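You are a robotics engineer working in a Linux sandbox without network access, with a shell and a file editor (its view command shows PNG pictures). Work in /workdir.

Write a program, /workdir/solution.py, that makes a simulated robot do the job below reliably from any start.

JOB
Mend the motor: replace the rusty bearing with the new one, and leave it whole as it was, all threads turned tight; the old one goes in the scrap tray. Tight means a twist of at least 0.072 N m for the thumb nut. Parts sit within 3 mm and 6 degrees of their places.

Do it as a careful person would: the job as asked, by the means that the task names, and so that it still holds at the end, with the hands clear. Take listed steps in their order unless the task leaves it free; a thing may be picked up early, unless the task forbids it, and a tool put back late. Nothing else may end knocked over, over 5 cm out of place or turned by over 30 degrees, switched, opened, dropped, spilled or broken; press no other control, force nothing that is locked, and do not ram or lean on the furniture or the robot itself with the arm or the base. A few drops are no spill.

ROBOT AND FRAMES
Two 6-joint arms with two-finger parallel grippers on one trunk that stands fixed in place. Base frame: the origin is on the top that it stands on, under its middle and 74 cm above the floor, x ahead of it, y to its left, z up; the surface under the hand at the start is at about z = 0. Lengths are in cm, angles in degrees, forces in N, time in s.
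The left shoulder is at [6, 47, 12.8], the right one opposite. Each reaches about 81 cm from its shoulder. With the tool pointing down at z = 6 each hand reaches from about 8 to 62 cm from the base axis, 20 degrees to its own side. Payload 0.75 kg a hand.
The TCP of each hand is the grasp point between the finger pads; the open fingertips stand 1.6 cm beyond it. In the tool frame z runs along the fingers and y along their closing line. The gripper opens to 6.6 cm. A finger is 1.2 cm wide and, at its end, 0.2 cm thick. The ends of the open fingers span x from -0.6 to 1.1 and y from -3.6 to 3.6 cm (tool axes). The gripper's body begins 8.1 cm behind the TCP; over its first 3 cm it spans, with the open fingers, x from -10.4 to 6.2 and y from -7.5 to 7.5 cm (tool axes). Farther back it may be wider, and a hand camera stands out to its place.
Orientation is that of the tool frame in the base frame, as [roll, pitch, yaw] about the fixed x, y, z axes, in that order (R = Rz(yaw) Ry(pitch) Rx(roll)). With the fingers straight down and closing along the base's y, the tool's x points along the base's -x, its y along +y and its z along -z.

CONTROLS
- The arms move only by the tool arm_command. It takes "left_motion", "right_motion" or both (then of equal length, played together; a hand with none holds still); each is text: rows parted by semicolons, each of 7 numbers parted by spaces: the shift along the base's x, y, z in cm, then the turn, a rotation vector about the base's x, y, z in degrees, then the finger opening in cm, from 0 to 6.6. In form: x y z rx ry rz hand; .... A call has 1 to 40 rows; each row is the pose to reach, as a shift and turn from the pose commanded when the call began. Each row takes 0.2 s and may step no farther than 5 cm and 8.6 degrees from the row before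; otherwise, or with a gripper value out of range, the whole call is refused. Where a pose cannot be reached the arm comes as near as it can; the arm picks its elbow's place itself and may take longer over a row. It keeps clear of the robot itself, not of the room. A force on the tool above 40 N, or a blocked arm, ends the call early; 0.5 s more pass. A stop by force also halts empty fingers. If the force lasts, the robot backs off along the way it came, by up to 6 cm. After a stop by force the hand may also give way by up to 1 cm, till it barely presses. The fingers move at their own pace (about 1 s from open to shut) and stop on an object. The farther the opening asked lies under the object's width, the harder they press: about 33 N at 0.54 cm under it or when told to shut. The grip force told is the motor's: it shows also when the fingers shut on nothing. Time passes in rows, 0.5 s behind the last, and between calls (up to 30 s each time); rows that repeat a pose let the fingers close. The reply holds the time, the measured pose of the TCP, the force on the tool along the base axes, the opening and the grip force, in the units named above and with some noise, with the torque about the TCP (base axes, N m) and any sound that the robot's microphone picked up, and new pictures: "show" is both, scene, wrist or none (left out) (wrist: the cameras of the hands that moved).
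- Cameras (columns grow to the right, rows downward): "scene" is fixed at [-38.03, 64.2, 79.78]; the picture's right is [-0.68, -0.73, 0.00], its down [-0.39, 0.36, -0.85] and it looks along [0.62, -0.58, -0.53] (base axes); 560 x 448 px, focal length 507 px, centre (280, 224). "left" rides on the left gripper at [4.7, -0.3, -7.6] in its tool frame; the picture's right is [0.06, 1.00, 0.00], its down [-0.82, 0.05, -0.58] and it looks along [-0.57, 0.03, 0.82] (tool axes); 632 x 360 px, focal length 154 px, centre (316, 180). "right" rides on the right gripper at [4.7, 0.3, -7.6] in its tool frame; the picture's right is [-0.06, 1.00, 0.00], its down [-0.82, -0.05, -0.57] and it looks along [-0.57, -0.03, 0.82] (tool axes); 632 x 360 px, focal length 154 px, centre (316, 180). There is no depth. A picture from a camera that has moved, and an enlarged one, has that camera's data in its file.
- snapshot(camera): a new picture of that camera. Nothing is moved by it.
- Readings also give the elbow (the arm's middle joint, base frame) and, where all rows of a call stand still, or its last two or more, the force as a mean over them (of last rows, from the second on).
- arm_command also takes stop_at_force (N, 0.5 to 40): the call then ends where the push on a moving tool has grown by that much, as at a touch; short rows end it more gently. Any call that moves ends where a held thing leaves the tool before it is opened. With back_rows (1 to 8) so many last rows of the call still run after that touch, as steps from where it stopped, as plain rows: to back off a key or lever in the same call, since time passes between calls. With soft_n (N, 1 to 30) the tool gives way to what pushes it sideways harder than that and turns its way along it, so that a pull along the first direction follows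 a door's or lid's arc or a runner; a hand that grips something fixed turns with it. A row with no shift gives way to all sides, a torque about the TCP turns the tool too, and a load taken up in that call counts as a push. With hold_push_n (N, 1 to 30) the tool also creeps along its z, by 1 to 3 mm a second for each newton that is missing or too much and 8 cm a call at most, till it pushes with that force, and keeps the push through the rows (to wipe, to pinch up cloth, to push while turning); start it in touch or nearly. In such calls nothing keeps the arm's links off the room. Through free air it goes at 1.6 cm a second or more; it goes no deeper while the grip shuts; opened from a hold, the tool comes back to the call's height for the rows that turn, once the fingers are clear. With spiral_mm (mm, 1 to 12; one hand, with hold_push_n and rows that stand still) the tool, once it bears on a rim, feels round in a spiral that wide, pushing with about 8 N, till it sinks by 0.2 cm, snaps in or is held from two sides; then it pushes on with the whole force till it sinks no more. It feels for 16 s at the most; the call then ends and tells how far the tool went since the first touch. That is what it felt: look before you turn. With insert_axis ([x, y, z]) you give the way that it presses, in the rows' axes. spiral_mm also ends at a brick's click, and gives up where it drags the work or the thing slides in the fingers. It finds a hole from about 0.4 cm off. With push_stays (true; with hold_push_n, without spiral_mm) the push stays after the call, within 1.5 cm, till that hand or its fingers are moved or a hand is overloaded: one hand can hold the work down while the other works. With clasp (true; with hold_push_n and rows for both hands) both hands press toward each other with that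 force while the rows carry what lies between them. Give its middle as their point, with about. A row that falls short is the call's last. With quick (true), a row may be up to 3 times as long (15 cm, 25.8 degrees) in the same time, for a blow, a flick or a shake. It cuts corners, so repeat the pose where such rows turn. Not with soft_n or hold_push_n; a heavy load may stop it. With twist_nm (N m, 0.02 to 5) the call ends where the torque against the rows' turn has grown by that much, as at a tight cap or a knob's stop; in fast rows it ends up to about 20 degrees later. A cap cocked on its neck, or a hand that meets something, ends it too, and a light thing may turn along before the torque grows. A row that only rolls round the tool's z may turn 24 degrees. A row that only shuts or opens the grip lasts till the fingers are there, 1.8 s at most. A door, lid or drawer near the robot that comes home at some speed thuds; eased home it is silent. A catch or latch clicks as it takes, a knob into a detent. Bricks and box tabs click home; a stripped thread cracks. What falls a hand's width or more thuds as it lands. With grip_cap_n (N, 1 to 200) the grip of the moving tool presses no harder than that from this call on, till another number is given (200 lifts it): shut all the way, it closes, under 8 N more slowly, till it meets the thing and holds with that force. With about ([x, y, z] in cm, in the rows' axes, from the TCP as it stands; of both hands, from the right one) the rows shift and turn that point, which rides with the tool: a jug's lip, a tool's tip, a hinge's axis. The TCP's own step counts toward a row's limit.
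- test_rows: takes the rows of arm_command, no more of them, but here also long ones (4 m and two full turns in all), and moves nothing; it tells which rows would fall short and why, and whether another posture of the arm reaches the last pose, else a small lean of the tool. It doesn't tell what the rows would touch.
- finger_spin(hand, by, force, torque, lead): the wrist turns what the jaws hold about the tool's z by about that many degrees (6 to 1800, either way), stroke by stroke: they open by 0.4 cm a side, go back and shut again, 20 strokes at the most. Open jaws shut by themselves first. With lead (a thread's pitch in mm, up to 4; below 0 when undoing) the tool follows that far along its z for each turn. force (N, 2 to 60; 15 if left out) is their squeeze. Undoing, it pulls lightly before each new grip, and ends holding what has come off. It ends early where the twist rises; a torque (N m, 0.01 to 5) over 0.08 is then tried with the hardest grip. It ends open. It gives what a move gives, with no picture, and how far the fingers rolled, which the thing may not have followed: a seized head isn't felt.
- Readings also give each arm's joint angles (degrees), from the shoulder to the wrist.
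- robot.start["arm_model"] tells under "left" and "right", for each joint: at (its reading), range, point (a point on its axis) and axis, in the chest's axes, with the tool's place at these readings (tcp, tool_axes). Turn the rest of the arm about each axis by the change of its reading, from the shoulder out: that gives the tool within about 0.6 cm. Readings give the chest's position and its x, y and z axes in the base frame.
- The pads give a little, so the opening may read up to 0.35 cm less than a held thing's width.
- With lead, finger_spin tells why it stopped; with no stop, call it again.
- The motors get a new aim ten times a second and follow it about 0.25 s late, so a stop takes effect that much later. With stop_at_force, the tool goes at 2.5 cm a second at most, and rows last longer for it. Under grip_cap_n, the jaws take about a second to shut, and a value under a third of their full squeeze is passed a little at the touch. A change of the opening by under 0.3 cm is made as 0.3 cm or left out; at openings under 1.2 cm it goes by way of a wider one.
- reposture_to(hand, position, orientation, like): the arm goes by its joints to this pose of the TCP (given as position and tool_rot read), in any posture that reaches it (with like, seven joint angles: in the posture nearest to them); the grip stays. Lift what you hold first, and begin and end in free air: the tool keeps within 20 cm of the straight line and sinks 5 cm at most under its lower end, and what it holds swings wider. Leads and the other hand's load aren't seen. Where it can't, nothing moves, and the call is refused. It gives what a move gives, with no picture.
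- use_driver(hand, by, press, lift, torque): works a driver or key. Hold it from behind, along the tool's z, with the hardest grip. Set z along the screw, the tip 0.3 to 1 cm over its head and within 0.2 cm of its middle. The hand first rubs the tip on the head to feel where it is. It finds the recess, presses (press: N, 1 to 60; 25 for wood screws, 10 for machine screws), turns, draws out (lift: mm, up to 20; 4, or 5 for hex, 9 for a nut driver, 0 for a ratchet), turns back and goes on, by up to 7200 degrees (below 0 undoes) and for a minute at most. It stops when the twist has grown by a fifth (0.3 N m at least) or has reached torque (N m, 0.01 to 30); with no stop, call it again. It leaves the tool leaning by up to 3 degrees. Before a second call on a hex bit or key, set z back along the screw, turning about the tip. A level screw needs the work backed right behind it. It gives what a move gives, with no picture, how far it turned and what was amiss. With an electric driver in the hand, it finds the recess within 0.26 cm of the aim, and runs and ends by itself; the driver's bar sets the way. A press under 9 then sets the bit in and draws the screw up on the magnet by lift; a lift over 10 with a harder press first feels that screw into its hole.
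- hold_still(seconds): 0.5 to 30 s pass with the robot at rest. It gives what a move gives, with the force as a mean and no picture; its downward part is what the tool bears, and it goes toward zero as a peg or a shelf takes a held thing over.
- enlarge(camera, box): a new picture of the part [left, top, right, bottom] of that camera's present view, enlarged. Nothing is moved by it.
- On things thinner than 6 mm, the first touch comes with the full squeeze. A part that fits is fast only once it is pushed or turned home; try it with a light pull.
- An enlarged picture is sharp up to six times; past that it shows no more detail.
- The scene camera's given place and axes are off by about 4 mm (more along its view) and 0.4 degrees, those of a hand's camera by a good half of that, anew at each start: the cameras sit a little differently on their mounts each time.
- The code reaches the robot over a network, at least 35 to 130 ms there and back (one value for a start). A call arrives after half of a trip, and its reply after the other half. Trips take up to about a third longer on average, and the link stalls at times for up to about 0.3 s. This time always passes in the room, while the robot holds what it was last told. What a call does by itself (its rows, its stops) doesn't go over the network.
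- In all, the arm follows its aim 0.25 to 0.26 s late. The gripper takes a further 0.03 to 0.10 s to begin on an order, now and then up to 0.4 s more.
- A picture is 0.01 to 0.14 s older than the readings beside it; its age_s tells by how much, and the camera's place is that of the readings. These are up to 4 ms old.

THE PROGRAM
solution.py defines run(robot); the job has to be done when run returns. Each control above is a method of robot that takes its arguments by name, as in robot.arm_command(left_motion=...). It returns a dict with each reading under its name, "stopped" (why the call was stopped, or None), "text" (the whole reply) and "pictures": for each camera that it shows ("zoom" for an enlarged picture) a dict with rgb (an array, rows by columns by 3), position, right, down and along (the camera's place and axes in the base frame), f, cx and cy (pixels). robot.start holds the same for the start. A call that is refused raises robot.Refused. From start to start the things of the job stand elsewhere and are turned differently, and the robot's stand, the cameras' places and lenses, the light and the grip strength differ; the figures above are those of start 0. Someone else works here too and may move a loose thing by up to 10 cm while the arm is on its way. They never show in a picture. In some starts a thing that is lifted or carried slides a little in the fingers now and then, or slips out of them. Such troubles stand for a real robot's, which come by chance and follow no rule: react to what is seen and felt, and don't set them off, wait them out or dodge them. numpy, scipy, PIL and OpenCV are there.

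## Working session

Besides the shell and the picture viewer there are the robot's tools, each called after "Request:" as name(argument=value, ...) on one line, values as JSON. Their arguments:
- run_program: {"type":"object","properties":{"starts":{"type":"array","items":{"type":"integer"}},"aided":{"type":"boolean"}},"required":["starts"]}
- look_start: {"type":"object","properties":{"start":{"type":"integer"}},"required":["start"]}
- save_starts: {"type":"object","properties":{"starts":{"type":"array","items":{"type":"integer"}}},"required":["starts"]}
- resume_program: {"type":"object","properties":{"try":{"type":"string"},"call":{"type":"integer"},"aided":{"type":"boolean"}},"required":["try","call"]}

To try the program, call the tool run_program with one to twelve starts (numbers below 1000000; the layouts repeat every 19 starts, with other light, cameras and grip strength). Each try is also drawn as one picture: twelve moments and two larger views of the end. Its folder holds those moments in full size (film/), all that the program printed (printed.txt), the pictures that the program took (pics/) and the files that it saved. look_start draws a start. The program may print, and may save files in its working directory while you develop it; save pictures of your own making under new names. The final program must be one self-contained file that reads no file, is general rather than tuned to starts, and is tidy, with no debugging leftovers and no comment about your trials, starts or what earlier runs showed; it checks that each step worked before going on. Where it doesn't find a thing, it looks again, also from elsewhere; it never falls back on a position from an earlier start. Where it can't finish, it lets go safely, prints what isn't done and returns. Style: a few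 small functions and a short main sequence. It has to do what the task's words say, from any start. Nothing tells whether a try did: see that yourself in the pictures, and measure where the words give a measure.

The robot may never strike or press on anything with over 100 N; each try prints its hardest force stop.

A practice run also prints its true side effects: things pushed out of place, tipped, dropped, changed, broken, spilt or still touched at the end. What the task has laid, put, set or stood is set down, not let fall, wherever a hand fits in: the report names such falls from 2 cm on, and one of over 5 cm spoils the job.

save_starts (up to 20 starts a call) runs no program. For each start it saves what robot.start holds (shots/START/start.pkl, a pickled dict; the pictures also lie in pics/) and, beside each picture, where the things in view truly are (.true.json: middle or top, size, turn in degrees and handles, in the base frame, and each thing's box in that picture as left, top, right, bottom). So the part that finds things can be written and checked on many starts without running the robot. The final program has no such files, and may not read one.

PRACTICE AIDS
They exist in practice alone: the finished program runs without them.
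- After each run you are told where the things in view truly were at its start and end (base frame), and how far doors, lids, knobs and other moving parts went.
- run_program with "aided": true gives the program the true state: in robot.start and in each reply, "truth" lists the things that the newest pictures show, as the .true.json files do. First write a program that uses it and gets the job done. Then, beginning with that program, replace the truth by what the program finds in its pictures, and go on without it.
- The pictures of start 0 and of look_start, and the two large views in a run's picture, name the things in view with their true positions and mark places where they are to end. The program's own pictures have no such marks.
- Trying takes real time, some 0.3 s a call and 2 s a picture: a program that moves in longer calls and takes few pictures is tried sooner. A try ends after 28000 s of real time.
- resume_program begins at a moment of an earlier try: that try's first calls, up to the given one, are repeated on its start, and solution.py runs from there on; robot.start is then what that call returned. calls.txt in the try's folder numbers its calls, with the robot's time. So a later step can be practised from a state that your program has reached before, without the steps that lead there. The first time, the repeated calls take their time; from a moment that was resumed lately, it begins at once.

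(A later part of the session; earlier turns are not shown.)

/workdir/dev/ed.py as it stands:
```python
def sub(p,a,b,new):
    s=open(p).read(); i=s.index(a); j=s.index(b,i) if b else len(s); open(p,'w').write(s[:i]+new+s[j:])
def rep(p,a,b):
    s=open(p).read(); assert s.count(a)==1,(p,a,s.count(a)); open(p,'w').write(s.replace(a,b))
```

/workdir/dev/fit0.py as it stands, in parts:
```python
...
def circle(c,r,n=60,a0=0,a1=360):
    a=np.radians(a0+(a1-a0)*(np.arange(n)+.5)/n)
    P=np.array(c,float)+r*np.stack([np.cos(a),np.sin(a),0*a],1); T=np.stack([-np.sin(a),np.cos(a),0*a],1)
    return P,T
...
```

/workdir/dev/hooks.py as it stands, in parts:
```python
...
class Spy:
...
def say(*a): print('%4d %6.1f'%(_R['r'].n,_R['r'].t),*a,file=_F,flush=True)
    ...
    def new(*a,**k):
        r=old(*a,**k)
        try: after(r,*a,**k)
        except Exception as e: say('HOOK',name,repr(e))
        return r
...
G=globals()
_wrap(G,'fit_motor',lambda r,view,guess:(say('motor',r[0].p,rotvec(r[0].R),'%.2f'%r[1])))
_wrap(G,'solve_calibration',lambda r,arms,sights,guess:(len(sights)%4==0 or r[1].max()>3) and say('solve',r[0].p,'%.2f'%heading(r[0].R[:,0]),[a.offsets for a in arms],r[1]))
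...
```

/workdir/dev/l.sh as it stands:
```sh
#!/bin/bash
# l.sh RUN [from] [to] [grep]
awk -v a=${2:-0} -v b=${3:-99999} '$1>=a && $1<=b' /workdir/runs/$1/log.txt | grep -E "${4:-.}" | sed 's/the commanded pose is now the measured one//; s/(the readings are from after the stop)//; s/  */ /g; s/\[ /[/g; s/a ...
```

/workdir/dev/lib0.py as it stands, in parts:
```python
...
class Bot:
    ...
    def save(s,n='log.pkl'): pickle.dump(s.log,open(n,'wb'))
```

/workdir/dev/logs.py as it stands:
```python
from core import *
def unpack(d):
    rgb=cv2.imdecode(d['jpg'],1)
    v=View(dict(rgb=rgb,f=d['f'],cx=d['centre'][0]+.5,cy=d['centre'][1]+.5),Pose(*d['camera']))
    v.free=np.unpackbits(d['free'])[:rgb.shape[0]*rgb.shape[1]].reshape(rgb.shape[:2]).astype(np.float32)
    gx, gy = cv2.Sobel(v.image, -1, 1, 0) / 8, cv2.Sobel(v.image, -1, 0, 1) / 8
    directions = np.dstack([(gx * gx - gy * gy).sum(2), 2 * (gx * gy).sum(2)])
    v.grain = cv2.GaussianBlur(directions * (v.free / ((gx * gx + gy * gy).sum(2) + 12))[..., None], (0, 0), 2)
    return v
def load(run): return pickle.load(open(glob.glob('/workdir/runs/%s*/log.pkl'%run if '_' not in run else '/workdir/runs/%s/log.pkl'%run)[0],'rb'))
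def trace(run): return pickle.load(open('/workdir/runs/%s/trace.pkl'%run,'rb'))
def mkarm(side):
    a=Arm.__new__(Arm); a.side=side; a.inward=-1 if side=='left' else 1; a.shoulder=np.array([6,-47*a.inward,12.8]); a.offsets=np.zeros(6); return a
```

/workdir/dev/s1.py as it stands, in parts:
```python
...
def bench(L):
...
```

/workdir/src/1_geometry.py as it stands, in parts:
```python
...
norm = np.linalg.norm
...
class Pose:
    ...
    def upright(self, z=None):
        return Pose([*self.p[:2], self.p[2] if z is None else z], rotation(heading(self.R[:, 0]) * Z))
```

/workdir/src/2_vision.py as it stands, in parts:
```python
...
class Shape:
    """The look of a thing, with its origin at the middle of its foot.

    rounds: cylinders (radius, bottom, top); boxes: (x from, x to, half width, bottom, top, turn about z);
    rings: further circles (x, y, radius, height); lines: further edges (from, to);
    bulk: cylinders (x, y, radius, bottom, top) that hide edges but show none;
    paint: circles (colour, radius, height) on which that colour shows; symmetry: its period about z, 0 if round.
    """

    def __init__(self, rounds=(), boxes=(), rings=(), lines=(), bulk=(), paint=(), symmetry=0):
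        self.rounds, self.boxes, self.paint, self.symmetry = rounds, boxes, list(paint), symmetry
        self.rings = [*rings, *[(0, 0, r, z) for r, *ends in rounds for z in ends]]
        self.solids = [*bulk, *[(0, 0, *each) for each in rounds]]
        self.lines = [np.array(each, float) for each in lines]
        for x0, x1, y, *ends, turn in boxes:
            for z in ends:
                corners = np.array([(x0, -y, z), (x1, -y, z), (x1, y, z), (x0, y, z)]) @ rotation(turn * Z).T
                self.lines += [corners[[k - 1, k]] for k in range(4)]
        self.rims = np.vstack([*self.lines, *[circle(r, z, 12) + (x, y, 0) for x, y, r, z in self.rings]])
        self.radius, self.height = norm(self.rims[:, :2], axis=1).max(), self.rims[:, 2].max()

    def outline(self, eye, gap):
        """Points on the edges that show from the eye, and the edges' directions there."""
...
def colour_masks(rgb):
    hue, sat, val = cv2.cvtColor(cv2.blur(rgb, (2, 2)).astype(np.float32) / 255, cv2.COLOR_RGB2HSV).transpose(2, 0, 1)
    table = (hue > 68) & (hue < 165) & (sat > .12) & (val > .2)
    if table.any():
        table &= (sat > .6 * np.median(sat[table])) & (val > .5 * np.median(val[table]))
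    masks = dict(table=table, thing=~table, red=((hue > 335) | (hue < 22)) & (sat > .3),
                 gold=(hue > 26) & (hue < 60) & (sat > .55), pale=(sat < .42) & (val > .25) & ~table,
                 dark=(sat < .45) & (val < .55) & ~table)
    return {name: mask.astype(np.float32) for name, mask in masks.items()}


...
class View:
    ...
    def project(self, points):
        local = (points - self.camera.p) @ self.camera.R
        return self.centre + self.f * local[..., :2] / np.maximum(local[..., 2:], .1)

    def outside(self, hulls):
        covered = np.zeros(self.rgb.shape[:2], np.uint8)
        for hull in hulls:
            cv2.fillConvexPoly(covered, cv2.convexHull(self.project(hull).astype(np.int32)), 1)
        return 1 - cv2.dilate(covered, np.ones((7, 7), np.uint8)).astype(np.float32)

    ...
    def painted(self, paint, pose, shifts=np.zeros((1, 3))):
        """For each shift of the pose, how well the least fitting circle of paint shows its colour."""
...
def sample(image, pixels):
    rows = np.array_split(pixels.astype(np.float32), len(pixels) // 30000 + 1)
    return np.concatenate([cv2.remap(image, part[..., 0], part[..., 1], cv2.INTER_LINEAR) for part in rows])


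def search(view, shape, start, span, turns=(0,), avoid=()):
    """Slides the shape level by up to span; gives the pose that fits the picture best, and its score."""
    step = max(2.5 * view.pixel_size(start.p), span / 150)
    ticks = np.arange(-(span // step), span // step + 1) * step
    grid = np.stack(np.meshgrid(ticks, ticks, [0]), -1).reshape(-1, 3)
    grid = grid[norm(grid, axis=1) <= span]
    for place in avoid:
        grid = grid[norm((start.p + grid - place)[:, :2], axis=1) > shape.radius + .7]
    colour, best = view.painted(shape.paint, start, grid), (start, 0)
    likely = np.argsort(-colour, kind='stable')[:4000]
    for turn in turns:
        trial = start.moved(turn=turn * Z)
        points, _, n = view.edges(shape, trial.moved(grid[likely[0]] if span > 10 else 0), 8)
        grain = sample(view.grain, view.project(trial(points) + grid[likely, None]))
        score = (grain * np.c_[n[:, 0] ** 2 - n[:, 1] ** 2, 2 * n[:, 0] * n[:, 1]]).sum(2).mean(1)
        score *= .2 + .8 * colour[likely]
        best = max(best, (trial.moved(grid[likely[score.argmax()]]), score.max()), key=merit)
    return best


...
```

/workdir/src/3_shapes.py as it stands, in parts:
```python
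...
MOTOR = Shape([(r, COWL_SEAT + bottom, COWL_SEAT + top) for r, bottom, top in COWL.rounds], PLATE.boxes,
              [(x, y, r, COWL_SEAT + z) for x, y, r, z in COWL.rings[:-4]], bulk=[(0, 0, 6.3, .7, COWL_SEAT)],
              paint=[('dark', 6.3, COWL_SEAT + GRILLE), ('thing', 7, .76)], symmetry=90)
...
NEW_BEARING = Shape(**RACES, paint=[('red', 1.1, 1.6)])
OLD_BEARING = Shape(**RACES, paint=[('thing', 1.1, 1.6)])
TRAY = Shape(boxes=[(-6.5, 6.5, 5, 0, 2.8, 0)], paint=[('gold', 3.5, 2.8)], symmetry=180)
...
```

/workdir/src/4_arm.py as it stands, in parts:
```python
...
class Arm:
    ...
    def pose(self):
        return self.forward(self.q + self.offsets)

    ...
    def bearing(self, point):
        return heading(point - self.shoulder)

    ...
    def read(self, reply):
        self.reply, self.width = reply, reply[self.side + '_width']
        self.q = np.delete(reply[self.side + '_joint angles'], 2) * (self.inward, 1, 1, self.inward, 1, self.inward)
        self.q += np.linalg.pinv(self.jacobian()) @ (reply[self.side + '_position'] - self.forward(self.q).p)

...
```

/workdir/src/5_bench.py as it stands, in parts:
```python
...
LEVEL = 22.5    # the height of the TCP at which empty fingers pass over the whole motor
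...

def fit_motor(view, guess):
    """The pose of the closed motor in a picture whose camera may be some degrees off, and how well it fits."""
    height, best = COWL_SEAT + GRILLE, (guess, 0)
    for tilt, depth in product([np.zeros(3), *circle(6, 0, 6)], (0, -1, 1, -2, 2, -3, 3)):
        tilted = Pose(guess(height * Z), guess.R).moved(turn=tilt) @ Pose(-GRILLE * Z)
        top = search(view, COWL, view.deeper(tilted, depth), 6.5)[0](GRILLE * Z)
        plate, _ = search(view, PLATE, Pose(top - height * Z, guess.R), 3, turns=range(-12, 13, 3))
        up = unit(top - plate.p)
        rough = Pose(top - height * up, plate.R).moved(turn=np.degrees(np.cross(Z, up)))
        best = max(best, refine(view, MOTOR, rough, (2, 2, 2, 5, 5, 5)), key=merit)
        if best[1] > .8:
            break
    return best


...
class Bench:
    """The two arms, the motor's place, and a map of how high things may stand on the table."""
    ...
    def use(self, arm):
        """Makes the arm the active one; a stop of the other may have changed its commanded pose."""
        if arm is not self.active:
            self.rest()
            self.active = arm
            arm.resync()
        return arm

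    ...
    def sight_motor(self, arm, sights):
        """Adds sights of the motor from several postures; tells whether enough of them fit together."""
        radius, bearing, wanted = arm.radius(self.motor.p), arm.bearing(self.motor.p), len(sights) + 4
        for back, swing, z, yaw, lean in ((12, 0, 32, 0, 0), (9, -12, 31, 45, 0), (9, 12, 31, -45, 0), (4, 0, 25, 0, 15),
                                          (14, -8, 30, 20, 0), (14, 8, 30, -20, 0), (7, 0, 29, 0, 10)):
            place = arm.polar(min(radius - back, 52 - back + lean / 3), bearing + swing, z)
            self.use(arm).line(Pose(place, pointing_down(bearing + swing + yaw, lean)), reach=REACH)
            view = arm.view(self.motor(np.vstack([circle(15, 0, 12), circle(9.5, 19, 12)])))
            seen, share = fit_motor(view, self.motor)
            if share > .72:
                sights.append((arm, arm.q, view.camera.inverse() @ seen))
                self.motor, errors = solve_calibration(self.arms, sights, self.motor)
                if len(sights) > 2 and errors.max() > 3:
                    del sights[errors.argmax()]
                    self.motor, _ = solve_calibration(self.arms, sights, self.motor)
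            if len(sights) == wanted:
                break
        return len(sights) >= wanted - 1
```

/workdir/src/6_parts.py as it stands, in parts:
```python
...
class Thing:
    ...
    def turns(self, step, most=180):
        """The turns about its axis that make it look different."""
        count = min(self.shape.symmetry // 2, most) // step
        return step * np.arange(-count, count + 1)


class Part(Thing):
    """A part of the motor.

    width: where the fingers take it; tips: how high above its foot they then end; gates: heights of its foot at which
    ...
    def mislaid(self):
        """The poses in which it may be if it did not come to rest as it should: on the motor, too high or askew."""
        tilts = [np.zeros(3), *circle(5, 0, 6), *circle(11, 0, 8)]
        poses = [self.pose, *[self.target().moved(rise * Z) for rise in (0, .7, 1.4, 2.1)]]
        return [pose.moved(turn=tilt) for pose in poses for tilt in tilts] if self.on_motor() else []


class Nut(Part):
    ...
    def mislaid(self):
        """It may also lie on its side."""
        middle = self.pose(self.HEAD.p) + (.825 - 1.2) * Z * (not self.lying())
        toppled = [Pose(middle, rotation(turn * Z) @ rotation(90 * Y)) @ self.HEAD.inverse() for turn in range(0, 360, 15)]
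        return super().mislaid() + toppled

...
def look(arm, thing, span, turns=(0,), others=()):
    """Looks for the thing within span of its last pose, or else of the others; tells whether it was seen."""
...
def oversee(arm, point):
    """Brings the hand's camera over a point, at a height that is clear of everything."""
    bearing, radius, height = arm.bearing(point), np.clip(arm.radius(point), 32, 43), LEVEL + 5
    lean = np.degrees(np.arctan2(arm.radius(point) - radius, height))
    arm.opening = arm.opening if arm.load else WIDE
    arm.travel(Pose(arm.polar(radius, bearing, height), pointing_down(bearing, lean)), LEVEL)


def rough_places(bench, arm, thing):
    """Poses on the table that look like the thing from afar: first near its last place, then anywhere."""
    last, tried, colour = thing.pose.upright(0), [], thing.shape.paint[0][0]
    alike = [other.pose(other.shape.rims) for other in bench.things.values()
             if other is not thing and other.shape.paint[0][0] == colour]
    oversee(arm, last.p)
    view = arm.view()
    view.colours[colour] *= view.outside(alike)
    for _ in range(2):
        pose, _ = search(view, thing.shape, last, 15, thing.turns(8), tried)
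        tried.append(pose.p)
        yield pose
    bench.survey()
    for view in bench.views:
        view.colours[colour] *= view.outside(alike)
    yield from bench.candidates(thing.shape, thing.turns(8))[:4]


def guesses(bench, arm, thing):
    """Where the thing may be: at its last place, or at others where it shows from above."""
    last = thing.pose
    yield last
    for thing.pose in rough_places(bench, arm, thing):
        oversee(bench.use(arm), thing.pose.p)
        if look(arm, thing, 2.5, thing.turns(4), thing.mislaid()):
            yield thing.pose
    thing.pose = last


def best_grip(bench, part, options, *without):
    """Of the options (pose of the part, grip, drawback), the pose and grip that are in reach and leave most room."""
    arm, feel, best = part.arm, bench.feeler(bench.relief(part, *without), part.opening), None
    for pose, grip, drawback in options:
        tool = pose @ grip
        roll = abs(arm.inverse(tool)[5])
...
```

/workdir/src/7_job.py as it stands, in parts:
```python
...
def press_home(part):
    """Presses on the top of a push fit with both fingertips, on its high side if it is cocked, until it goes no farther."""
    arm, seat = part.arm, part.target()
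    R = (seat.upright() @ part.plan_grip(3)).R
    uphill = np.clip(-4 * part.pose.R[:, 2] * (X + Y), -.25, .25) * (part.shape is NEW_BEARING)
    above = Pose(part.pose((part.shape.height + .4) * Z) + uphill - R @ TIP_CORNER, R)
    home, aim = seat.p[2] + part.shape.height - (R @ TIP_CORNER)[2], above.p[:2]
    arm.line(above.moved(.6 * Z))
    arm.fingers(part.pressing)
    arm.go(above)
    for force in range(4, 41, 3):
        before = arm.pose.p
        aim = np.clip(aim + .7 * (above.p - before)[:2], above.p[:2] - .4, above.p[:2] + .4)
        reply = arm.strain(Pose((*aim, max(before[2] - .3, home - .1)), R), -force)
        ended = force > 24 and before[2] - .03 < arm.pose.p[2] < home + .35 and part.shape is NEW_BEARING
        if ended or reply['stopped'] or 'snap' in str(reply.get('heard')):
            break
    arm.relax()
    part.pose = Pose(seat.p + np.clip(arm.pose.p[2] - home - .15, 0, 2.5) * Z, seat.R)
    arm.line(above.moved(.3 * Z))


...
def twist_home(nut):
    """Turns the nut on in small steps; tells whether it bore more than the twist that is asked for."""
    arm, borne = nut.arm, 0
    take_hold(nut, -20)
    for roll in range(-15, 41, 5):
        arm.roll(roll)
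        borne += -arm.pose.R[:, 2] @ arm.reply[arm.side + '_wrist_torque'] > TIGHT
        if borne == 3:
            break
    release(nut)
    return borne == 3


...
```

```bash
cd /workdir; cat > dev/nuts.py <<'EOF'
import sys,glob,re
for f in sorted(glob.glob('/workdir/runs/%s*/log.txt'%sys.argv[1])):
    s=open(f).read(); out=[]
    for blk in re.split(r'=====',s):
        if 'do up' not in blk.split('\n')[0]: continue
        L=blk.split('\n'); y0=[float(l.split('yaw')[-1]) for l in L if 'look' in l and ' 0.6 [' in l and 'true' in l]; y1=[float(l.split('yaw')[-1]) for l in L if 'look' in l and 'true' in l]
        tw=[l.split()[-1].replace('0.','.') for l in L if ' roll ' in l and ' roll 160' not in l]
        n=sum(' roll 160' in l for l in L)
        out.append('%d D%s [%s]'%(n,'%.0f'%((y0[-1]-y1[-1]+180)%360-180) if y0 and y1 else '?',' '.join(tw)))
    print(f.split('/')[-2][9:],' | '.join(out))
EOF
python3 dev/nuts.py 049
```

```text
19 7 D15 [.12 .23 .25] | 7 D25 [.19 .14 .07 .18] | 7 D18 [.21 .22 .23]
20 7 D27 [.06 .10 .22 .23 .27] | 7 D25 [.20 .11 .12 .14] | 7 D6 [.12 .17 .10 .10 .15]
24 7 D10 [.22 .11 .09 .07 .14] | 7 D21 [.22 .26 .25] | 7 D23 [.17 .10 .14 .23]
27 7 D25 [.20 .21 .20] | 7 D5 [.07 .12 .14 .16] | 8 D78 [.17 .22 .22]
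30 7 D13 [.11 .12 .29] | 7 D21 [.11 .04 .12 .25] | 7 D18 [.14 .26 .27]
32 8 D70 [.24 .23 .18] | 7 D24 [.22 .27 .27] | 8 D65 [.21 .21 .16]
34 7 D11 [.19 .12 .10 .08 .25] | 7 D24 [.18 .17 .10 .13] | 7 D23 [.11 .10 .14 .23]
37 7 D12 [.22 .18 .16] | 7 D23 [.11 .10 .21 .23] | 7 D21 [.07 .15 .24 .20]
38 7 D33 [.15 .18 .23] | 7 D14 [.15 .14 .20] | 7 D17 [.21 .25 .20]
39 7 D17 [.14 .15 .23] | 7 D23 [.15 .17 .12] | 7 D31 [.16 .13 .10 .22]
40 7 D17 [.24 .22 .18] | 7 D22 [.13 .15 .21] | 7 D22 [.11 .15 .22]
41 7 D7 [.07 .07 .05 .23 .20 .21] | 7 D21 [.14 .06 .16 .22] | 7 D29 [.14 .12 .19]
```

```bash
cd /workdir; cat > /tmp/e.py <<'EOF'
exec(open('dev/ed.py').read())
p='src/7_job.py'
rep(p,"range(-15, 41, 5)","range(-15, 51, 5)")
rep(p,"        if borne == 3:","        if borne == 4:")
rep(p,"    return borne == 3","    return borne == 4")
p='src/6_parts.py'
rep(p,"""    bearing, radius, height = arm.bearing(point), np.clip(arm.radius(point), 32, 43), LEVEL + 5
""","""    bearing, height = arm.inward * np.clip(arm.inward * arm.bearing(point), 0, 105), LEVEL + 5
    radius = np.clip(arm.radius(point), 32, np.interp(abs(bearing), (70, 95), (43, 33)))
""")
rep(p,"""    for thing.pose in rough_places(bench, arm, thing):
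        oversee(bench.use(arm), thing.pose.p)
        if look(arm, thing, 2.5, thing.turns(4), thing.mislaid()):
            yield thing.pose
    thing.pose = last
""","""    thing.pose = last
    for place in rough_places(bench, arm, thing):
        oversee(bench.use(arm), place.p)
        thing.pose = place
        if look(arm, thing, 2.5, thing.turns(4), thing.mislaid()):
            yield thing.pose
        thing.pose = last
""")
EOF
python3 /tmp/e.py; grep -n "mislaid" src/*; cd dev; cat ck.py; cat show.py | head -30
```

```text
src/6_parts.py:64:    def mislaid(self):
src/6_parts.py:80:    def mislaid(self):
src/6_parts.py:84:        return super().mislaid() + toppled
src/6_parts.py:157:        if look(arm, thing, 2.5, thing.turns(4), thing.mislaid()):
src/6_parts.py:202:            if not look(arm, part, 2, part.turns(4), part.mislaid()):
from logs import *
import pickle as _pk
G=globals()
class _U(_pk.Unpickler):
    def persistent_load(s,k): return None if k=='robot' else G.get(k)
def ck(run,n): return _U(open('/workdir/runs/%s/ck%d.pkl'%(run,n),'rb')).load()
def mapim(h,k=4): return cv2.resize(cv2.applyColorMap((np.sqrt(h/30)*255).astype(np.uint8),cv2.COLORMAP_VIRIDIS)[::-1,::-1,::-1],None,fx=k,fy=k,interpolation=cv2.INTER_NEAREST)
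import sys; sys.path.insert(0,'/workdir/dev')
from logs import *
from PIL import Image
def show(run,ns,cols=2,gamma=.7):
    ims=[]
    for e in load(run):
        if e['n'] in ns and 'pose' in e:
            v=unpack(e['view']); v.rgb=(255*(v.rgb/255.)**gamma).astype(np.uint8); im=draw(v,[(globals()[e['shape'][0]],Pose(*e['pose']))])
            cv2.putText(im,'%d %s %.2f'%(e['n'],e['name'],e['share']),(5,15),0,.5,(255,255,0)); ims.append(cv2.resize(im,(632,360)))
    while len(ims)%cols: ims.append(0*ims[0])
    Image.fromarray(np.vstack([np.hstack(ims[i:i+cols]) for i in range(0,len(ims),cols)])).save('/tmp/m.png')
if __name__=='__main__': show(sys.argv[1],[int(a) for a in sys.argv[2:]],2 if len(sys.argv)<7 else 3)
```

```bash
cd /workdir; python3 -m pyflakes --version 2>&1; python3 -m pylint --version 2>&1 | head -1; dev/l.sh 047_start36 98 125 | head -30;  dev/l.sh 039_start0 575 620 | head; nproc; grep -h "STOP.*force on" runs/049*/log.txt -B2 | grep -v "^--" | cut -c1-130 | head -60
```

```text
python3.13: No module named pyflakes
python3.13: No module named pylint
 98 124.2 strain 8 21.77 [24.85 3.9 22.07] F [-2.6 5.5 -8.8] w2.91
 100 126.2 look fan cowl l 0.4 [24.76 4.31 18.69] tilt [-0.1 0.2] yaw -0.3 0.80/1.00 rel [1.4 0. 10.4] w2.91 true [25.0, 4.1] foot 18.6 tilt 0 yaw -90.0
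 100 126.2 park fan cowl [32. 45. 0.]
 103 134.2 STOP  row 5 (left hand): the held thing left the tool; 
 103 134.2 HEARD thud
 105 136.0 TROUBLE stopped in row 5 (left hand): the held thing left the tool; 
 110 140.7 look fan cowl l 2 [33.93 44.07 -0.31] tilt [-0.1 -0.1] yaw 61.6 0.93/1.00 rel [0.74 -0.83 14.87] w4.35 true [34.2, 44.0] foot 0.0 tilt 0 yaw -28.0
 112 142.4 look fan cowl l 2 [33.99 44. -0.19] tilt [-0.1 -0. ] yaw 61.6 0.93/1.00 rel [1.31 -0.07 13.23] w4.35 true [34.2, 44.0] foot 0.0 tilt 0 yaw -28.0
 114 143.5 look fan cowl l 0.5 [33.94 44.02 -0.18] tilt [-0.2 -0. ] yaw 61.6 0.82/1.00 rel [1.93 0.28 10.99] w4.35 true [34.2, 44.0] foot 0.0 tilt 0 yaw -28.0
 121 149.3 grasp [34.21 44.02 10.48] F [-6.1 0.3 -0.4] w2.91
 123 150.3 look fan cowl l 0.4 [33.8 44.04 1.47] tilt [0.1 0. ] yaw 61.3 0.81/1.00 rel [1.59 -0.05 10.47] w2.91 true [34.1, 44.0] foot 1.5 tilt 0 yaw -28.0
 123 150.3 park fan cowl [32. 45. 0.]
 125 152.1 look fan cowl l 0.4 [31.95 45.09 4.06] tilt [0.2 0. ] yaw 61.9 0.83/1.00 rel [1.6 -0.04 10.47] w2.91 true [32.2, 45.0] foot 4.1 tilt 0 yaw -28.0
 577 780.8 look rusty bearing r 0.4 [27.54 -21.24 19.4 ] tilt [0.4 0.3] yaw 135.1 0.84/1.00 rel [0.35 -0.01 2.73] w3.07 true [26.7, -21.7] foot 19.4 tilt 0 yaw 55.0
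 579 786.4 STOP  row 13 (right hand): the held thing left the tool; 
 579 786.4 HEARD thud, thud, thud
 581 788.2 TROUBLE stopped in row 13 (right hand): the held thing left the tool; 
 609 826.0 survey
 613 833.5 look rusty bearing r 2 [9.96 -6.12 0.11] tilt [-0.1 -0.6] yaw 15.0 0.87/1.00 rel [0.28 0.26 5.67] w4.51 true [9.5, -6.6] foot 0.0 tilt 0 yaw -85.0
 615 835.3 look rusty bearing r 2 [9.98 -6.08 0.19] tilt [0.1 -0.6] yaw 15.0 0.81/1.00 rel [1.52 -0.12 4.79] w4.51 true [9.5, -6.6] foot 0.0 tilt 0 yaw -85.0
 617 836.7 look rusty bearing r 0.5 [9.97 -6.1 0.17] tilt [-0.1 -0.7] yaw 15.0 0.77/1.00 rel [0.92 0. 2.14] w4.51 true [9.5, -6.6] foot 0.0 tilt 0 yaw -85.0
2
 586  746.5   strain -25 16.11 [30.23  4.27 16.4 ] F [ 4.1  5.2 24.6] w1.57
 587  747.5   strain -28 16.10 [30.23  4.27 16.39] F [ 1.2  0.  23.4] w1.57
 588  748.7 STOP arm_command stopped in row 2 (right hand): the force on the tool passed its limit at 40 N (the readings are from 
 620  776.8   strain -34 15.98 [30.16  4.38 16.26] F [ 6.6 15.3 35.3] w1.57
 621  777.8   strain -37 15.96 [30.16  4.38 16.23] F [ 3.   9.1 33. ] w1.57
 622  779.0 STOP arm_command stopped in row 2 (right hand): the force on the tool passed its limit at 41 N (the readings are from 
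 647  801.1   strain -28 15.81 [30.1   4.16 16.09] F [-3.4 -9.4 24.1] w1.61
 648  802.1   strain -31 15.79 [30.08  4.15 15.1 ] F [-0.4  0.1 24.3] w1.58
 649  803.3 STOP arm_command stopped in row 3 (right hand): the force on the tool passed its limit at 43 N (the readings are from 
 586  784.4   strain -19 14.65 [35.78  3.27 14.86] F [  9.4 -13.6  33. ] w1.57
 587  785.1   strain -22 14.65 [35.78  3.27 14.86] F [ 4.8 -8.3 31.4] w1.57
 588  786.1 STOP arm_command stopped in row 1 (left hand): the force on the tool passed its limit at 40 N (the readings are from a
 545  705.8   strain -28 16.03 [29.76  4.4  16.32] F [-0.3  0.3 27.2] w1.58
 546  706.8   strain -31 16.02 [29.72  4.35 15.32] F [-1.3 -2.7 19.5] w1.62
 547  707.8 STOP arm_command stopped in row 3 (right hand): the force on the tool passed its limit at 42 N (the readings are from 
 578  738.6   strain -19 15.93 [25.09  4.66 16.09] F [ 6.8 11.6 23.7] w1.58
 579  739.5   strain -22 15.79 [24.96  4.52 15.12] F [ 5.5  8.4 21. ] w1.60
 580  740.7 STOP arm_command stopped in row 3 (right hand): the force on the tool passed its limit at 40 N (the readings are from 
 573  819.5   strain -16 14.69 [35.85  3.5  14.92] F [ 4.  -9.2 25.4] w1.62
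 574  820.3   strain -19 14.69 [35.85  3.5  14.92] F [ 2.  -7.  26.2] w1.62
 575  821.6 STOP arm_command stopped in row 1 (left hand): the force on the tool passed its limit at 40 N (the readings are from a
1009 1373.6 MISS fan cowl r 2.5 [ 27.45 -13.7    0.  ] tilt [0. 0.] yaw -0.1 0.00/0.17 rel [-0.1  -0.31 27.47] w6.60 true [78.0, 1
1036 1406.3 survey
1037 1409.5 STOP arm_command stopped in row 8 (right hand): the force on the tool passed its limit at 57 N (the readings are from 
1039 1411.5 TROUBLE stopped in row 8 (right hand): the force on the tool passed its limit at 57 N (the readings are from after the
1041 1414.6 STOP arm_command stopped in row 4 (right hand): the force on the tool passed its limit at 40 N (the readings are from 
1043 1416.5 TROUBLE stopped in row 4 (right hand): the force on the tool passed its limit at 40 N (the readings are from after the
1045 1419.5 STOP arm_command stopped in row 4 (right hand): the force on the tool passed its limit at 40 N (the readings are from 
1047 1421.5 TROUBLE stopped in row 4 (right hand): the force on the tool passed its limit at 40 N (the readings are from after the
1049 1424.5 STOP arm_command stopped in row 4 (right hand): the force on the tool passed its limit at 40 N (the readings are from 
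 541  693.4   strain -34 15.97 [30.38  4.41 16.24] F [ 6.4 14.8 35.4] w1.57
 542  694.4   strain -37 15.94 [30.38  4.42 16.23] F [ 1.7  6.4 32.6] w1.57
 543  695.8 STOP arm_command stopped in row 2 (right hand): the force on the tool passed its limit at 43 N (the readings are from 
 564  713.9   strain -22 15.67 [30.37  4.54 15.96] F [ 4.7 11.1 24.7] w1.58
 565  714.9   strain -25 15.66 [30.26  4.36 15.05] F [ 6.7 14.7 29.2] w1.58
 566  715.9 STOP arm_command stopped in row 3 (right hand): the force on the tool passed its limit at 40 N (the readings are from 
 561  739.3   strain -28 16.26 [30.4   4.37 16.54] F [ 0.5  2.2 25.9] w1.57
 562  740.3   strain -31 16.24 [30.4   4.38 16.52] F [-2.2 -3.1 26.2] w1.57
 563  741.4 STOP arm_command stopped in row 2 (right hand): the force on the tool passed its limit at 40 N (the readings are from 
 586  762.4   strain -22 15.56 [30.39  4.36 15.82] F [ 5.  10.7 27.2] w1.55
 587  763.4   strain -25 15.52 [30.37  4.31 15.17] F [-1.8 -2.1 19.7] w1.57
 588  764.9 STOP arm_command stopped in row 3 (right hand): the force on the tool passed its limit at 40 N (the readings are from 
```

```bash
cd /workdir; cat > dev/brg.py <<'EOF'
import sys,glob,re
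for f in sorted(sum([glob.glob('/workdir/runs/%s*/log.txt'%a) for a in sys.argv[1:]],[])):
    s=open(f).read(); out=[]
    for blk in re.split(r'=====',s):
        if 'fit the new bearing' not in blk.split('\n')[0]: continue
        L=blk.split('\n'); z=None; prev=''
        for l in L:
            if 'strain' in l:
                w=l.replace('[',' ').replace(']',' ').split(); 
                if z is None: out.append('P%.1f'%float(w[7]))
                elif z-float(w[7])>.25: out.append('%s>%.1f'%(w[3],float(w[7])))
                z=float(w[7]); F=w[3]
            elif z is not None and 'look' in l: out.append('end%s;'%F); z=None
            if 'look' in l and (' 0.6 [' in l or ' 0.5 [' in l and out or 'push_down' in prev):
                m=re.search(r'tilt \[(.*?)\]',l); t=re.search(r'foot (\S+) tilt (\S+)',l); out.append('(%s%s|%s)'%('d ' if 'push_down' in prev else '',','.join(m[1].split()),t and t[1]+' t'+t[2]))
            if 'TROUBLE' in l: out.append('TROUBLE')
            prev=l
    print(f.split('/')[-2].replace('start',''),' '.join(out))
EOF
python3 dev/brg.py 047 049
```

```text
047_21 (d -1.1,-1.2|13.6 t1) (d -0.6,-0.3|13.2 t0) (-0.6,-0.3|13.2 t0) P16.6 -7>16.1 -10>15.6 -13>15.2 end-25; (-0.5,-0.7|11.4 t0)
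047_22 (d -0.4,-1.8|13.5 t1) (-0.2,-1.8|13.5 t1) P16.8 -7>16.2 -10>15.5 -13>15.2 end-25; (-0.2,-1.3|11.4 t1)
047_23 (d -0.9,-1.7|13.4 t1) (-0.8,-1.6|13.4 t1) P16.6 -7>16.0 -10>15.2 -13>14.9 end-25; (-0.5,-1.|11.4 t1)
047_25 (d -1.1,-1.4|13.5 t1) (-0.8,-1.4|13.5 t1) P16.5 -7>16.3 -22>14.8 end-25; (-0.5,-0.5|11.4 t0)
047_26 (d -0.8,1.|13.5 t1) (-0.8,1.2|13.5 t1) P17.0 -22>15.9 -25>15.1 end-28; (0.5,1.2|11.4 t1)
047_27 
047_28 (d -1.1,-1.5|13.6 t1) (d -0.5,-0.8|13.2 t0) (-0.3,-0.9|13.2 t0) P16.5 -10>16.2 -22>15.0 end-25; (-0.3,-1.|11.4 t0)
047_29 (d -0.7,-1.5|13.5 t1) (-0.7,-1.4|13.5 t1) P16.7 -7>16.4 -13>15.7 -16>15.2 -19>15.0 end-25; (0.1,-0.9|11.4 t0)
047_31 (d -0.7,-0.9|13.5 t1) (d 0.9,2.1|13.5 t3) (d 3.3,6.1|13.0 t8) (3.5,6.2|13.0 t8) P16.9 -10>16.5 -16>15.7 -19>15.0 end-25; (-0.6,-0.5|11.4 t0)
047_33 (d -1.,-1.3|13.5 t1) (-1.,-1.2|13.5 t1) P16.6 -7>16.1 -10>15.6 -13>15.1 end-25; (-0.4,-0.4|11.4 t0)
047_35 (d -0.9,-1.8|13.5 t1) (-1.,-1.8|13.5 t1) P16.8 -34>15.2 end-37; (-1.4,-2.8|11.4 t2)
047_36 (d -0.7,-2.5|13.4 t2) (-0.6,-2.4|13.5 t2) P16.8 end-40; (0.1,-4.3|12.7 t3) P16.6 -37>15.7 end-37; (0.7,-2.2|12.0 t2) P15.8 -25>15.3 end-31; (0.4,-2.4|11.4 t1)
049_19 (d -0.6,-1.2|13.2 t1) (-0.6,-1.1|13.2 t1) P16.4 -7>15.7 -10>15.3 -13>14.9 end-25; (-0.2,-0.7|11.4 t0)
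049_20 (d -1.,-1.7|13.5 t1) (d -0.4,-0.7|13.3 t0) (-0.4,-0.6|13.3 t0) P17.0 -10>16.5 end-31; (-1.1,-3.2|12.6 t3) P16.4 end-40; (-0.8,-2.7|12.4 t2) P16.2 -31>15.1 end-34; (-0.2,-0.9|11.4 t0)
049_24 (d -0.9,0.7|13.5 t0) (-0.8,0.7|13.5 t0) P16.6 -7>16.3 -10>15.9 -13>15.5 -16>14.9 end-25; (-0.4,0.7|11.4 t0)
049_27 (d -0.7,-2.|13.5 t2) (-0.6,-1.8|13.5 t2) P16.7 -31>15.3 -34>15.0 end-34; (-0.3,-1.7|11.4 t1)
049_30 (d -0.9,-1.7|13.5 t1) (d -0.4,-0.1|13.7 t1) (d -1.4,-1.1|13.1 t1) (-1.4,-1.|13.1 t1) P16.8 -7>16.5 -22>15.1 end-25; (-0.,-1.6|11.4 t1)
049_32 (d -1.8,2.|13.5 t2) (-1.9,2.2|13.5 t2) P16.6 -7>15.9 -10>15.4 -13>14.9 end-22; (-0.8,1.|11.4 t0)
049_34 (d -0.7,-0.8|13.3 t0) (-0.5,-0.4|13.3 t0) P16.7 -7>16.4 -10>15.9 -13>15.5 -16>15.1 end-25; (-0.9,-0.4|11.4 t1)
049_37 (d -0.8,1.1|13.2 t1) (-0.8,1.|13.2 t1) P16.6 -10>16.1 -13>15.8 -16>15.4 -19>14.9 end-25; (-0.1,1.1|11.4 t1)
049_38 (d -0.7,-1.9|13.5 t1) (-0.6,-1.9|13.5 t1) P16.8 -7>16.5 -13>15.7 -16>15.0 end-25; (0.3,-1.1|11.4 t0)
049_39 (d -0.9,-1.5|13.5 t1) (-0.8,-1.5|13.5 t1) P16.7 -7>16.5 end-40; (-0.8,-3.1|12.5 t2) P16.2 -25>15.1 end-28; (-0.4,-1.6|11.4 t1)
049_40 (d -0.8,-1.8|13.6 t1) (d -0.3,-1.2|13.1 t1) (-0.4,-1.2|13.1 t1) P16.6 -10>16.2 -13>15.5 -16>15.0 end-25; (-0.4,-0.7|11.4 t0)
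049_41 (d -0.8,-1.3|13.5 t1) (-0.6,-1.3|13.5 t1) P17.0 -7>16.6 -34>16.1 end-34; (-1.1,-3.|12.2 t3) P16.1 -25>15.2 end-28; (-0.2,-1.|11.4 t0)
```

```bash
cd /workdir/dev; cat > a_.py <<'EOF'
from logs import *
from PIL import Image
import glob
ims=[]
for r in sorted(glob.glob('/workdir/runs/049*')):
    L=load(r.split('/')[-1]); 
    old=[e for e in L if e.get('name')=='rusty bearing']; new=[e for e in L if e.get('name')=='new bearing']
    col=[]
    for e in (old[0],old[-1],new[0]):
        v=unpack(e['view']); p=Pose(*e['pose']); px=v.project(p(NEW_BEARING.rims)); c=px.mean(0); h=np.ptp(px,axis=0).max()*.6
        col.append(cv2.resize(cv2.getRectSubPix(v.rgb,(int(2*h),int(2*h)),tuple(map(float,c))),(110,110)))
        print('%.2f'%v.painted(NEW_BEARING.paint,p)[0],end=' ')
    ims.append(np.vstack(col)); print('|',end=' ')
Image.fromarray(np.hstack(ims)).save('/tmp/m.png')
EOF
python3 a_.py
```

```text
0.00 0.00 1.00 | 0.00 0.00 1.00 | 0.00 0.00 1.00 | 0.00 0.00 1.00 | 0.00 0.00 1.00 | 0.00 0.00 1.00 | 0.00 0.00 1.00 | 0.00 0.00 1.00 | 0.00 0.00 1.00 | 0.00 0.00 1.00 | 0.00 0.00 1.00 | 0.00 0.00 1.00 | 
```

View /tmp/m.png

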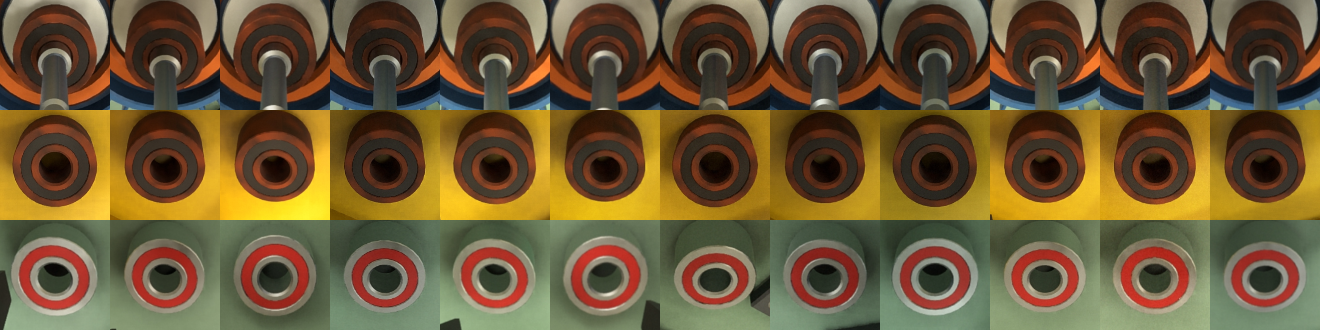

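```bash
cd /workdir; cat > /tmp/e.py <<'EOF'
exec(open('dev/ed.py').read())
p='src/6_parts.py'
rep(p,"""        return step * np.arange(-count, count + 1)
""","""        return step * np.arange(-count, count + 1)

    def mislaid(self):
        \"\"\"The poses in which it may be if it did not come to rest as it should.\"\"\"
        return []
""")
rep(p,'"""The poses in which it may be if it did not come to rest as it should: on the motor, too high or askew."""','"""On the motor it may sit too high or askew."""')
p='src/2_vision.py'
rep(p,"dark=(sat < .45) & (val < .55) & ~table)","dark=(sat < .45) & (val < .55) & ~table, dull=(val < .45) & ~table)")
p='src/3_shapes.py'
rep(p,"paint=[('thing', 1.1, 1.6)]","paint=[('dull', 1.1, 1.6)]")
p='src/7_job.py'
rep(p,"    uphill = np.clip(-4 * part.pose.R[:, 2] * (X + Y), -.25, .25) * (part.shape is NEW_BEARING)","    uphill = -(np.clip(4 * part.pose.R[:, 2], -.25, .25) + .25 * R[:, 0]) * (X + Y) * (part.shape is NEW_BEARING)")
p='src/5_bench.py'
rep(p,"def fit_motor(view, guess):","def fit_motor(view, guess, most_turn):")
rep(p,"turns=range(-12, 13, 3))","turns=range(-most_turn, most_turn + 1, 3))")
rep(p,"fit_motor(view, self.motor)","fit_motor(view, self.motor, 12 if sights else 45)")
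p='dev/hooks.py'
rep(p,"lambda r,view,guess:(say('motor'","lambda r,view,*a:(say('motor'")
EOF
python3 /tmp/e.py; cd dev; cat > a_.py <<'EOF'
from logs import *
import glob
for r in sorted(glob.glob('/workdir/runs/04[79]*')):
    L=load(r.split('/')[-1]); o=[]
    for name in ('rusty bearing','new bearing'):
        a=[];b=[]
        for e in L:
            if e.get('name')==name and e['ok']:
                v=unpack(e['view']); p=Pose(*e['pose']); a.append(v.painted(OLD_BEARING.paint,p)[0]); b.append(np.median(sample(v.rgb.max(2).astype(np.float32),v.project(p(circle(1.1,1.6,12)))[None]))/255)
        if a: o.append('%.2f-%.2f val %.2f-%.2f'%(min(a),max(a),min(b),max(b)))
    print(r[-2:],o)
EOF
python3 a_.py
```

```text
21 ['1.00-1.00 val 0.12-0.22', '0.00-0.75 val 0.32-0.59']
22 ['0.75-1.00 val 0.13-0.24', '0.00-0.55 val 0.42-0.71']
23 ['1.00-1.00 val 0.13-0.20', '0.00-0.58 val 0.44-0.75']
25 ['0.92-1.00 val 0.14-0.27', '0.00-0.43 val 0.45-0.62']
26 ['0.92-1.00 val 0.15-0.23', '0.00-0.58 val 0.43-0.69']
27 []
28 ['0.75-1.00 val 0.12-0.21', '0.00-0.58 val 0.38-0.64']
29 ['0.92-1.00 val 0.09-0.15', '0.00-1.00 val 0.27-0.55']
31 ['0.92-1.00 val 0.12-0.21', '0.00-0.75 val 0.37-0.61']
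33 ['0.75-1.00 val 0.19-0.31', '0.00-0.33 val 0.47-0.89']
35 ['0.83-1.00 val 0.15-0.22', '0.00-0.67 val 0.35-0.68']
36 ['0.92-1.00 val 0.15-0.23', '0.00-0.65 val 0.40-0.75']
19 ['1.00-1.00 val 0.13-0.24', '0.00-0.35 val 0.46-0.73']
20 ['0.83-1.00 val 0.15-0.25', '0.00-0.58 val 0.40-0.69']
24 ['0.75-1.00 val 0.20-0.38', '0.00-0.25 val 0.48-0.65']
27 ['0.75-1.00 val 0.14-0.21', '0.00-0.50 val 0.39-0.62']
30 ['0.92-1.00 val 0.17-0.26', '0.00-0.57 val 0.40-0.98']
32 ['0.75-1.00 val 0.18-0.29', '0.00-0.35 val 0.47-0.73']
34 ['1.00-1.00 val 0.11-0.20', '0.00-0.56 val 0.44-0.69']
37 ['0.82-1.00 val 0.12-0.20', '0.00-1.00 val 0.38-0.57']
38 ['0.92-1.00 val 0.10-0.16', '0.00-1.00 val 0.34-0.60']
39 ['0.83-1.00 val 0.17-0.28', '0.00-0.42 val 0.47-0.77']
40 ['0.92-1.00 val 0.18-0.27', '0.00-0.58 val 0.38-0.75']
41 ['0.83-1.00 val 0.13-0.24', '0.00-0.58 val 0.38-0.67']
```

```bash
cd /workdir; sed -i 's/, dull=(val < .45) & ~table)/)/' src/2_vision.py; sed -i "s/paint=\[('dull', 1.1, 1.6)\]/paint=[('dark', 1.1, 1.6)]/" src/3_shapes.py; cd dev; python3 a_.py | cut -c1-16,30-45 | paste - - - -; cat > a_.py <<'EOF'
from logs import *
L=[e for e in load('049_start34') if e['tag']=='survey'][-7:]
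for e in L:
    v=unpack(e['view'])
    for paint in ([('dark',1.1,1.6)],[('red',1.45,1.6)],[('dark',1.1,1.6),('red',1.45,1.6)]):
        OLD_BEARING.paint=paint
        p,s=search(v,OLD_BEARING,Pose((13.3,-9.1,.4)),2); q,t=search(v,OLD_BEARING,Pose((20,0,0.4)),55)
        print(p.p,'%.2f %.2f'%(s,v.painted(paint,p)[0]),'wide',q.p,'%.2f'%t)
    print()
EOF
python3 a_.py
```

```text
21 ['1.00-1.00 v, '0.00-0.17 val	22 ['0.80-1.00 v, '0.00-0.17 val	23 ['0.78-1.00 v, '0.00-0.08 val	25 ['0.92-1.00 v, '0.00-0.11 val
26 ['0.92-1.00 v, '0.00-0.17 val	27 []	28 ['0.83-1.00 v, '0.00-0.17 val	29 ['0.92-1.00 v, '0.00-0.08 val
31 ['0.77-1.00 v, '0.00-0.08 val	33 ['0.83-1.00 v, '0.00-0.08 val	35 ['0.92-1.00 v, '0.00-0.17 val	36 ['0.93-1.00 v, '0.00-0.17 val
19 ['1.00-1.00 v, '0.00-0.08 val	20 ['0.92-1.00 v, '0.00-0.17 val	24 ['0.83-1.00 v, '0.00-0.17 val	27 ['0.83-1.00 v, '0.00-0.11 val
30 ['0.92-1.00 v, '0.00-0.17 val	32 ['0.83-1.00 v, '0.00-0.17 val	34 ['0.57-1.00 v, '0.00-0.17 val	37 ['0.93-1.00 v, '0.00-0.17 val
38 ['0.92-1.00 v, '0.00-0.08 val	39 ['0.83-1.00 v, '0.00-0.09 val	40 ['0.88-1.00 v, '0.00-0.17 val	41 ['0.92-1.00 v, '0.00-0.17 val
[12.56 -9.1   0.4 ] 0.04 0.00 wide [-2.87  0.    0.4 ] 0.22
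[13.3  -9.84  0.4 ] 0.07 0.29 wide [13.46 -9.15  0.4 ] 0.07
[12.56 -9.1   0.4 ] 0.04 0.00 wide [-10.72 -42.48   0.4 ] 0.03

[13.3 -9.1  0.4] 0.00 0.00 wide [-5.68 -2.63  0.4 ] 0.30
[13.3 -9.1  0.4] 0.00 0.00 wide [ 43.7  -26.99   0.4 ] 0.16
[13.3 -9.1  0.4] 0.00 0.00 wide [ 69.38 -23.7    0.4 ] 0.03

[13.3 -9.1  0.4] 0.00 0.00 wide [27.84 -3.3   0.4 ] 0.30
[13.3 -9.1  0.4] 0.00 0.00 wide [ 43.94 -41.68   0.4 ] 0.02
[13.3 -9.1  0.4] 0.00 0.00 wide [ 43.94 -41.68   0.4 ] 0.02

[13.3  -9.68  0.4 ] 0.10 0.00 wide [-1.8  -3.96  0.4 ] 0.31
[13.3  -9.68  0.4 ] 0.16 0.16 wide [58.98  2.64  0.4 ] 0.34
[13.3  -9.68  0.4 ] 0.10 0.00 wide [57.    0.66  0.4 ] 0.05

[13.3 -9.1  0.4] 0.14 0.16 wide [-2.45  4.62  0.4 ] 0.21
[13.3  -9.66  0.4 ] 0.18 0.22 wide [43.77  5.94  0.4 ] 0.25
[13.3 -9.1  0.4] 0.14 0.16 wide [12.74 -9.24  0.4 ] 0.13

[13.3 -9.1  0.4] 0.00 0.00 wide [ 27.57 -13.88   0.4 ] 0.18
[13.3 -9.1  0.4] 0.00 0.00 wide [35.56 19.77  0.4 ] 0.39
[13.3 -9.1  0.4] 0.00 0.00 wide [35.56 16.4   0.4 ] 0.10

[13.3 -9.1  0.4] 0.09 0.00 wide [-27.61  19.64   0.4 ] 0.29
[13.3  -9.68  0.4 ] 0.12 0.28 wide [42.02 -5.36  0.4 ] 0.20
[13.3 -9.1  0.4] 0.09 0.00 wide [64.04 -9.52  0.4 ] 0.07
```

```bash
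cd /workdir; cat > /tmp/e.py <<'EOF'
exec(open('dev/ed.py').read())
p='src/2_vision.py'
rep(p,"""paint: circles (colour, radius, height) on which that colour shows; symmetry: its period about z, 0 if round.""",
"""paint: circles (colour, radius, height) on which that colour shows; afar: the same, if it differs, from far off;
    symmetry: its period about z, 0 if round.""")
rep(p,"paint=(), symmetry=0):","paint=(), afar=(), symmetry=0):")
rep(p,"""self.rims[:, 2].max()
""","""self.rims[:, 2].max()
        self.afar = [*(afar or paint), ('table', self.radius + 1.5, 0)]
""")
rep(p,"view.painted(shape.paint, start, grid), (start, 0)","view.painted(shape.afar if span > 10 else shape.paint, start, grid), (start, 0)")
p='src/3_shapes.py'
rep(p,"paint=[('dark', 1.1, 1.6)]","paint=[('dark', 1.1, 1.6)], afar=[('thing', 1.1, 1.6)]")
p='src/6_parts.py'
sub(p,"    last, tried, colour =","    oversee(arm, last.p)","""    last, tried, colour = thing.pose.upright(0), [], thing.shape.afar[0][0]
    others = [other.pose(other.shape.rims) for other in bench.things.values() if other is not thing]
""")
s=open(p).read().replace('view.outside(alike)','view.outside(others)'); open(p,'w').write(s)
EOF
python3 /tmp/e.py; cd dev; cat > a_.py <<'EOF'
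from logs import *
import glob
for r in sorted(glob.glob('/workdir/runs/04[79]*')):
    A=load(r.split('/')[-1]); L=[e for e in A if e['tag']=='survey'][:7]
    b=Bench.__new__(Bench); b.views=[unpack(e['view']) for e in L]; out=[]
    for name,shape,turns in (('fan cowl',MOTOR,range(-45,45,10)),('scrap tray',TRAY,range(0,180,10)),('new bearing',NEW_BEARING,(0,))):
        T=[t for e in L for t in e['truth'] if t['name']==name and 'centre' in t][0]['centre'][:2]
        f=[search(v,shape,Pose((20,0,0)),55,turns) for v in b.views]
        good=[s for p,s in f if norm(p.p[:2]-T)<4]; bad=[s for p,s in f if norm(p.p[:2]-T)>=4]
        out.append('%d %.2f/%.2f'%(len(good),sum(good),max(bad,default=0)))
    print(r[-2:],out,flush=True)
EOF
time python3 a_.py
```

```text
21 ['5 1.32/0.10', '5 2.92/0.12', '4 1.11/0.04']
22 ['6 1.35/0.23', '4 2.15/0.24', '3 0.65/0.08']
23 ['7 1.59/0.00', '4 2.74/0.10', '5 1.08/0.02']
25 ['7 2.33/0.00', '4 2.73/0.10', '5 1.37/0.04']
26 ['3 0.84/0.13', '6 2.91/0.09', '4 1.46/0.02']
27 ['7 1.76/0.00', '5 2.72/0.07', '4 1.28/0.04']
28 ['6 1.38/0.13', '5 2.64/0.18', '4 0.95/0.04']Traceback (most recent call last):
  File "/workdir/dev/a_.py", line 7, in <module>
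    T=[t for e in L for t in e['truth'] if t['name']==name and 'centre' in t][0]['centre'][:2]
      ~~~~~~~~~~~~~~~~~~~~~~~~~~~~~~~~~~~~~~~~~~~~~~~~~~~~~~~~~~~~~~~~~~~~~~~^^^
IndexError: list index out of range

real	1m1.275s
user	1m0.327s
sys	0m6.153s
```

```bash
cd /workdir/dev; sed -i "s/T=\[t for e in L for/T=[t for e in A for/; s/04\[79\]\*')):/04[79]*'))[7:]:/" a_.py; time python3 a_.py
```

```text
29 ['7 1.55/0.00', '4 2.12/0.06', '3 0.75/0.03']
31 ['7 2.27/0.00', '4 2.30/0.12', '4 1.42/0.08']
33 ['7 1.86/0.00', '4 2.51/0.09', '4 1.20/0.03']
35 ['6 1.30/0.13', '6 2.66/0.04', '3 0.76/0.03']
36 ['5 1.00/0.09', '5 2.77/0.09', '3 0.89/0.10']
19 ['5 1.28/0.10', '4 2.29/0.08', '5 0.66/0.02']
20 ['7 1.77/0.00', '5 2.42/0.23', '4 1.01/0.04']
24 ['7 2.30/0.00', '4 2.06/0.22', '4 1.04/0.08']
27 ['7 1.77/0.00', '5 2.74/0.07', '4 1.27/0.05']
30 ['5 1.24/0.09', '5 2.11/0.04', '3 1.10/0.03']
32 ['7 2.11/0.00', '5 1.95/0.13', '3 0.47/0.03']
34 ['6 1.88/0.08', '5 2.45/0.10', '5 1.20/0.04']
37 ['7 1.68/0.00', '4 2.27/0.08', '4 1.32/0.09']
38 ['5 1.35/0.11', '4 2.21/0.08', '4 0.62/0.02']
39 ['7 1.69/0.00', '4 2.52/0.25', '4 1.49/0.04']
40 ['5 1.31/0.14', '5 2.79/0.11', '4 1.16/0.04']
41 ['7 1.82/0.00', '4 2.83/0.19', '3 0.81/0.06']
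real	1m40.902s
user	1m41.269s
sys	0m9.445s
```

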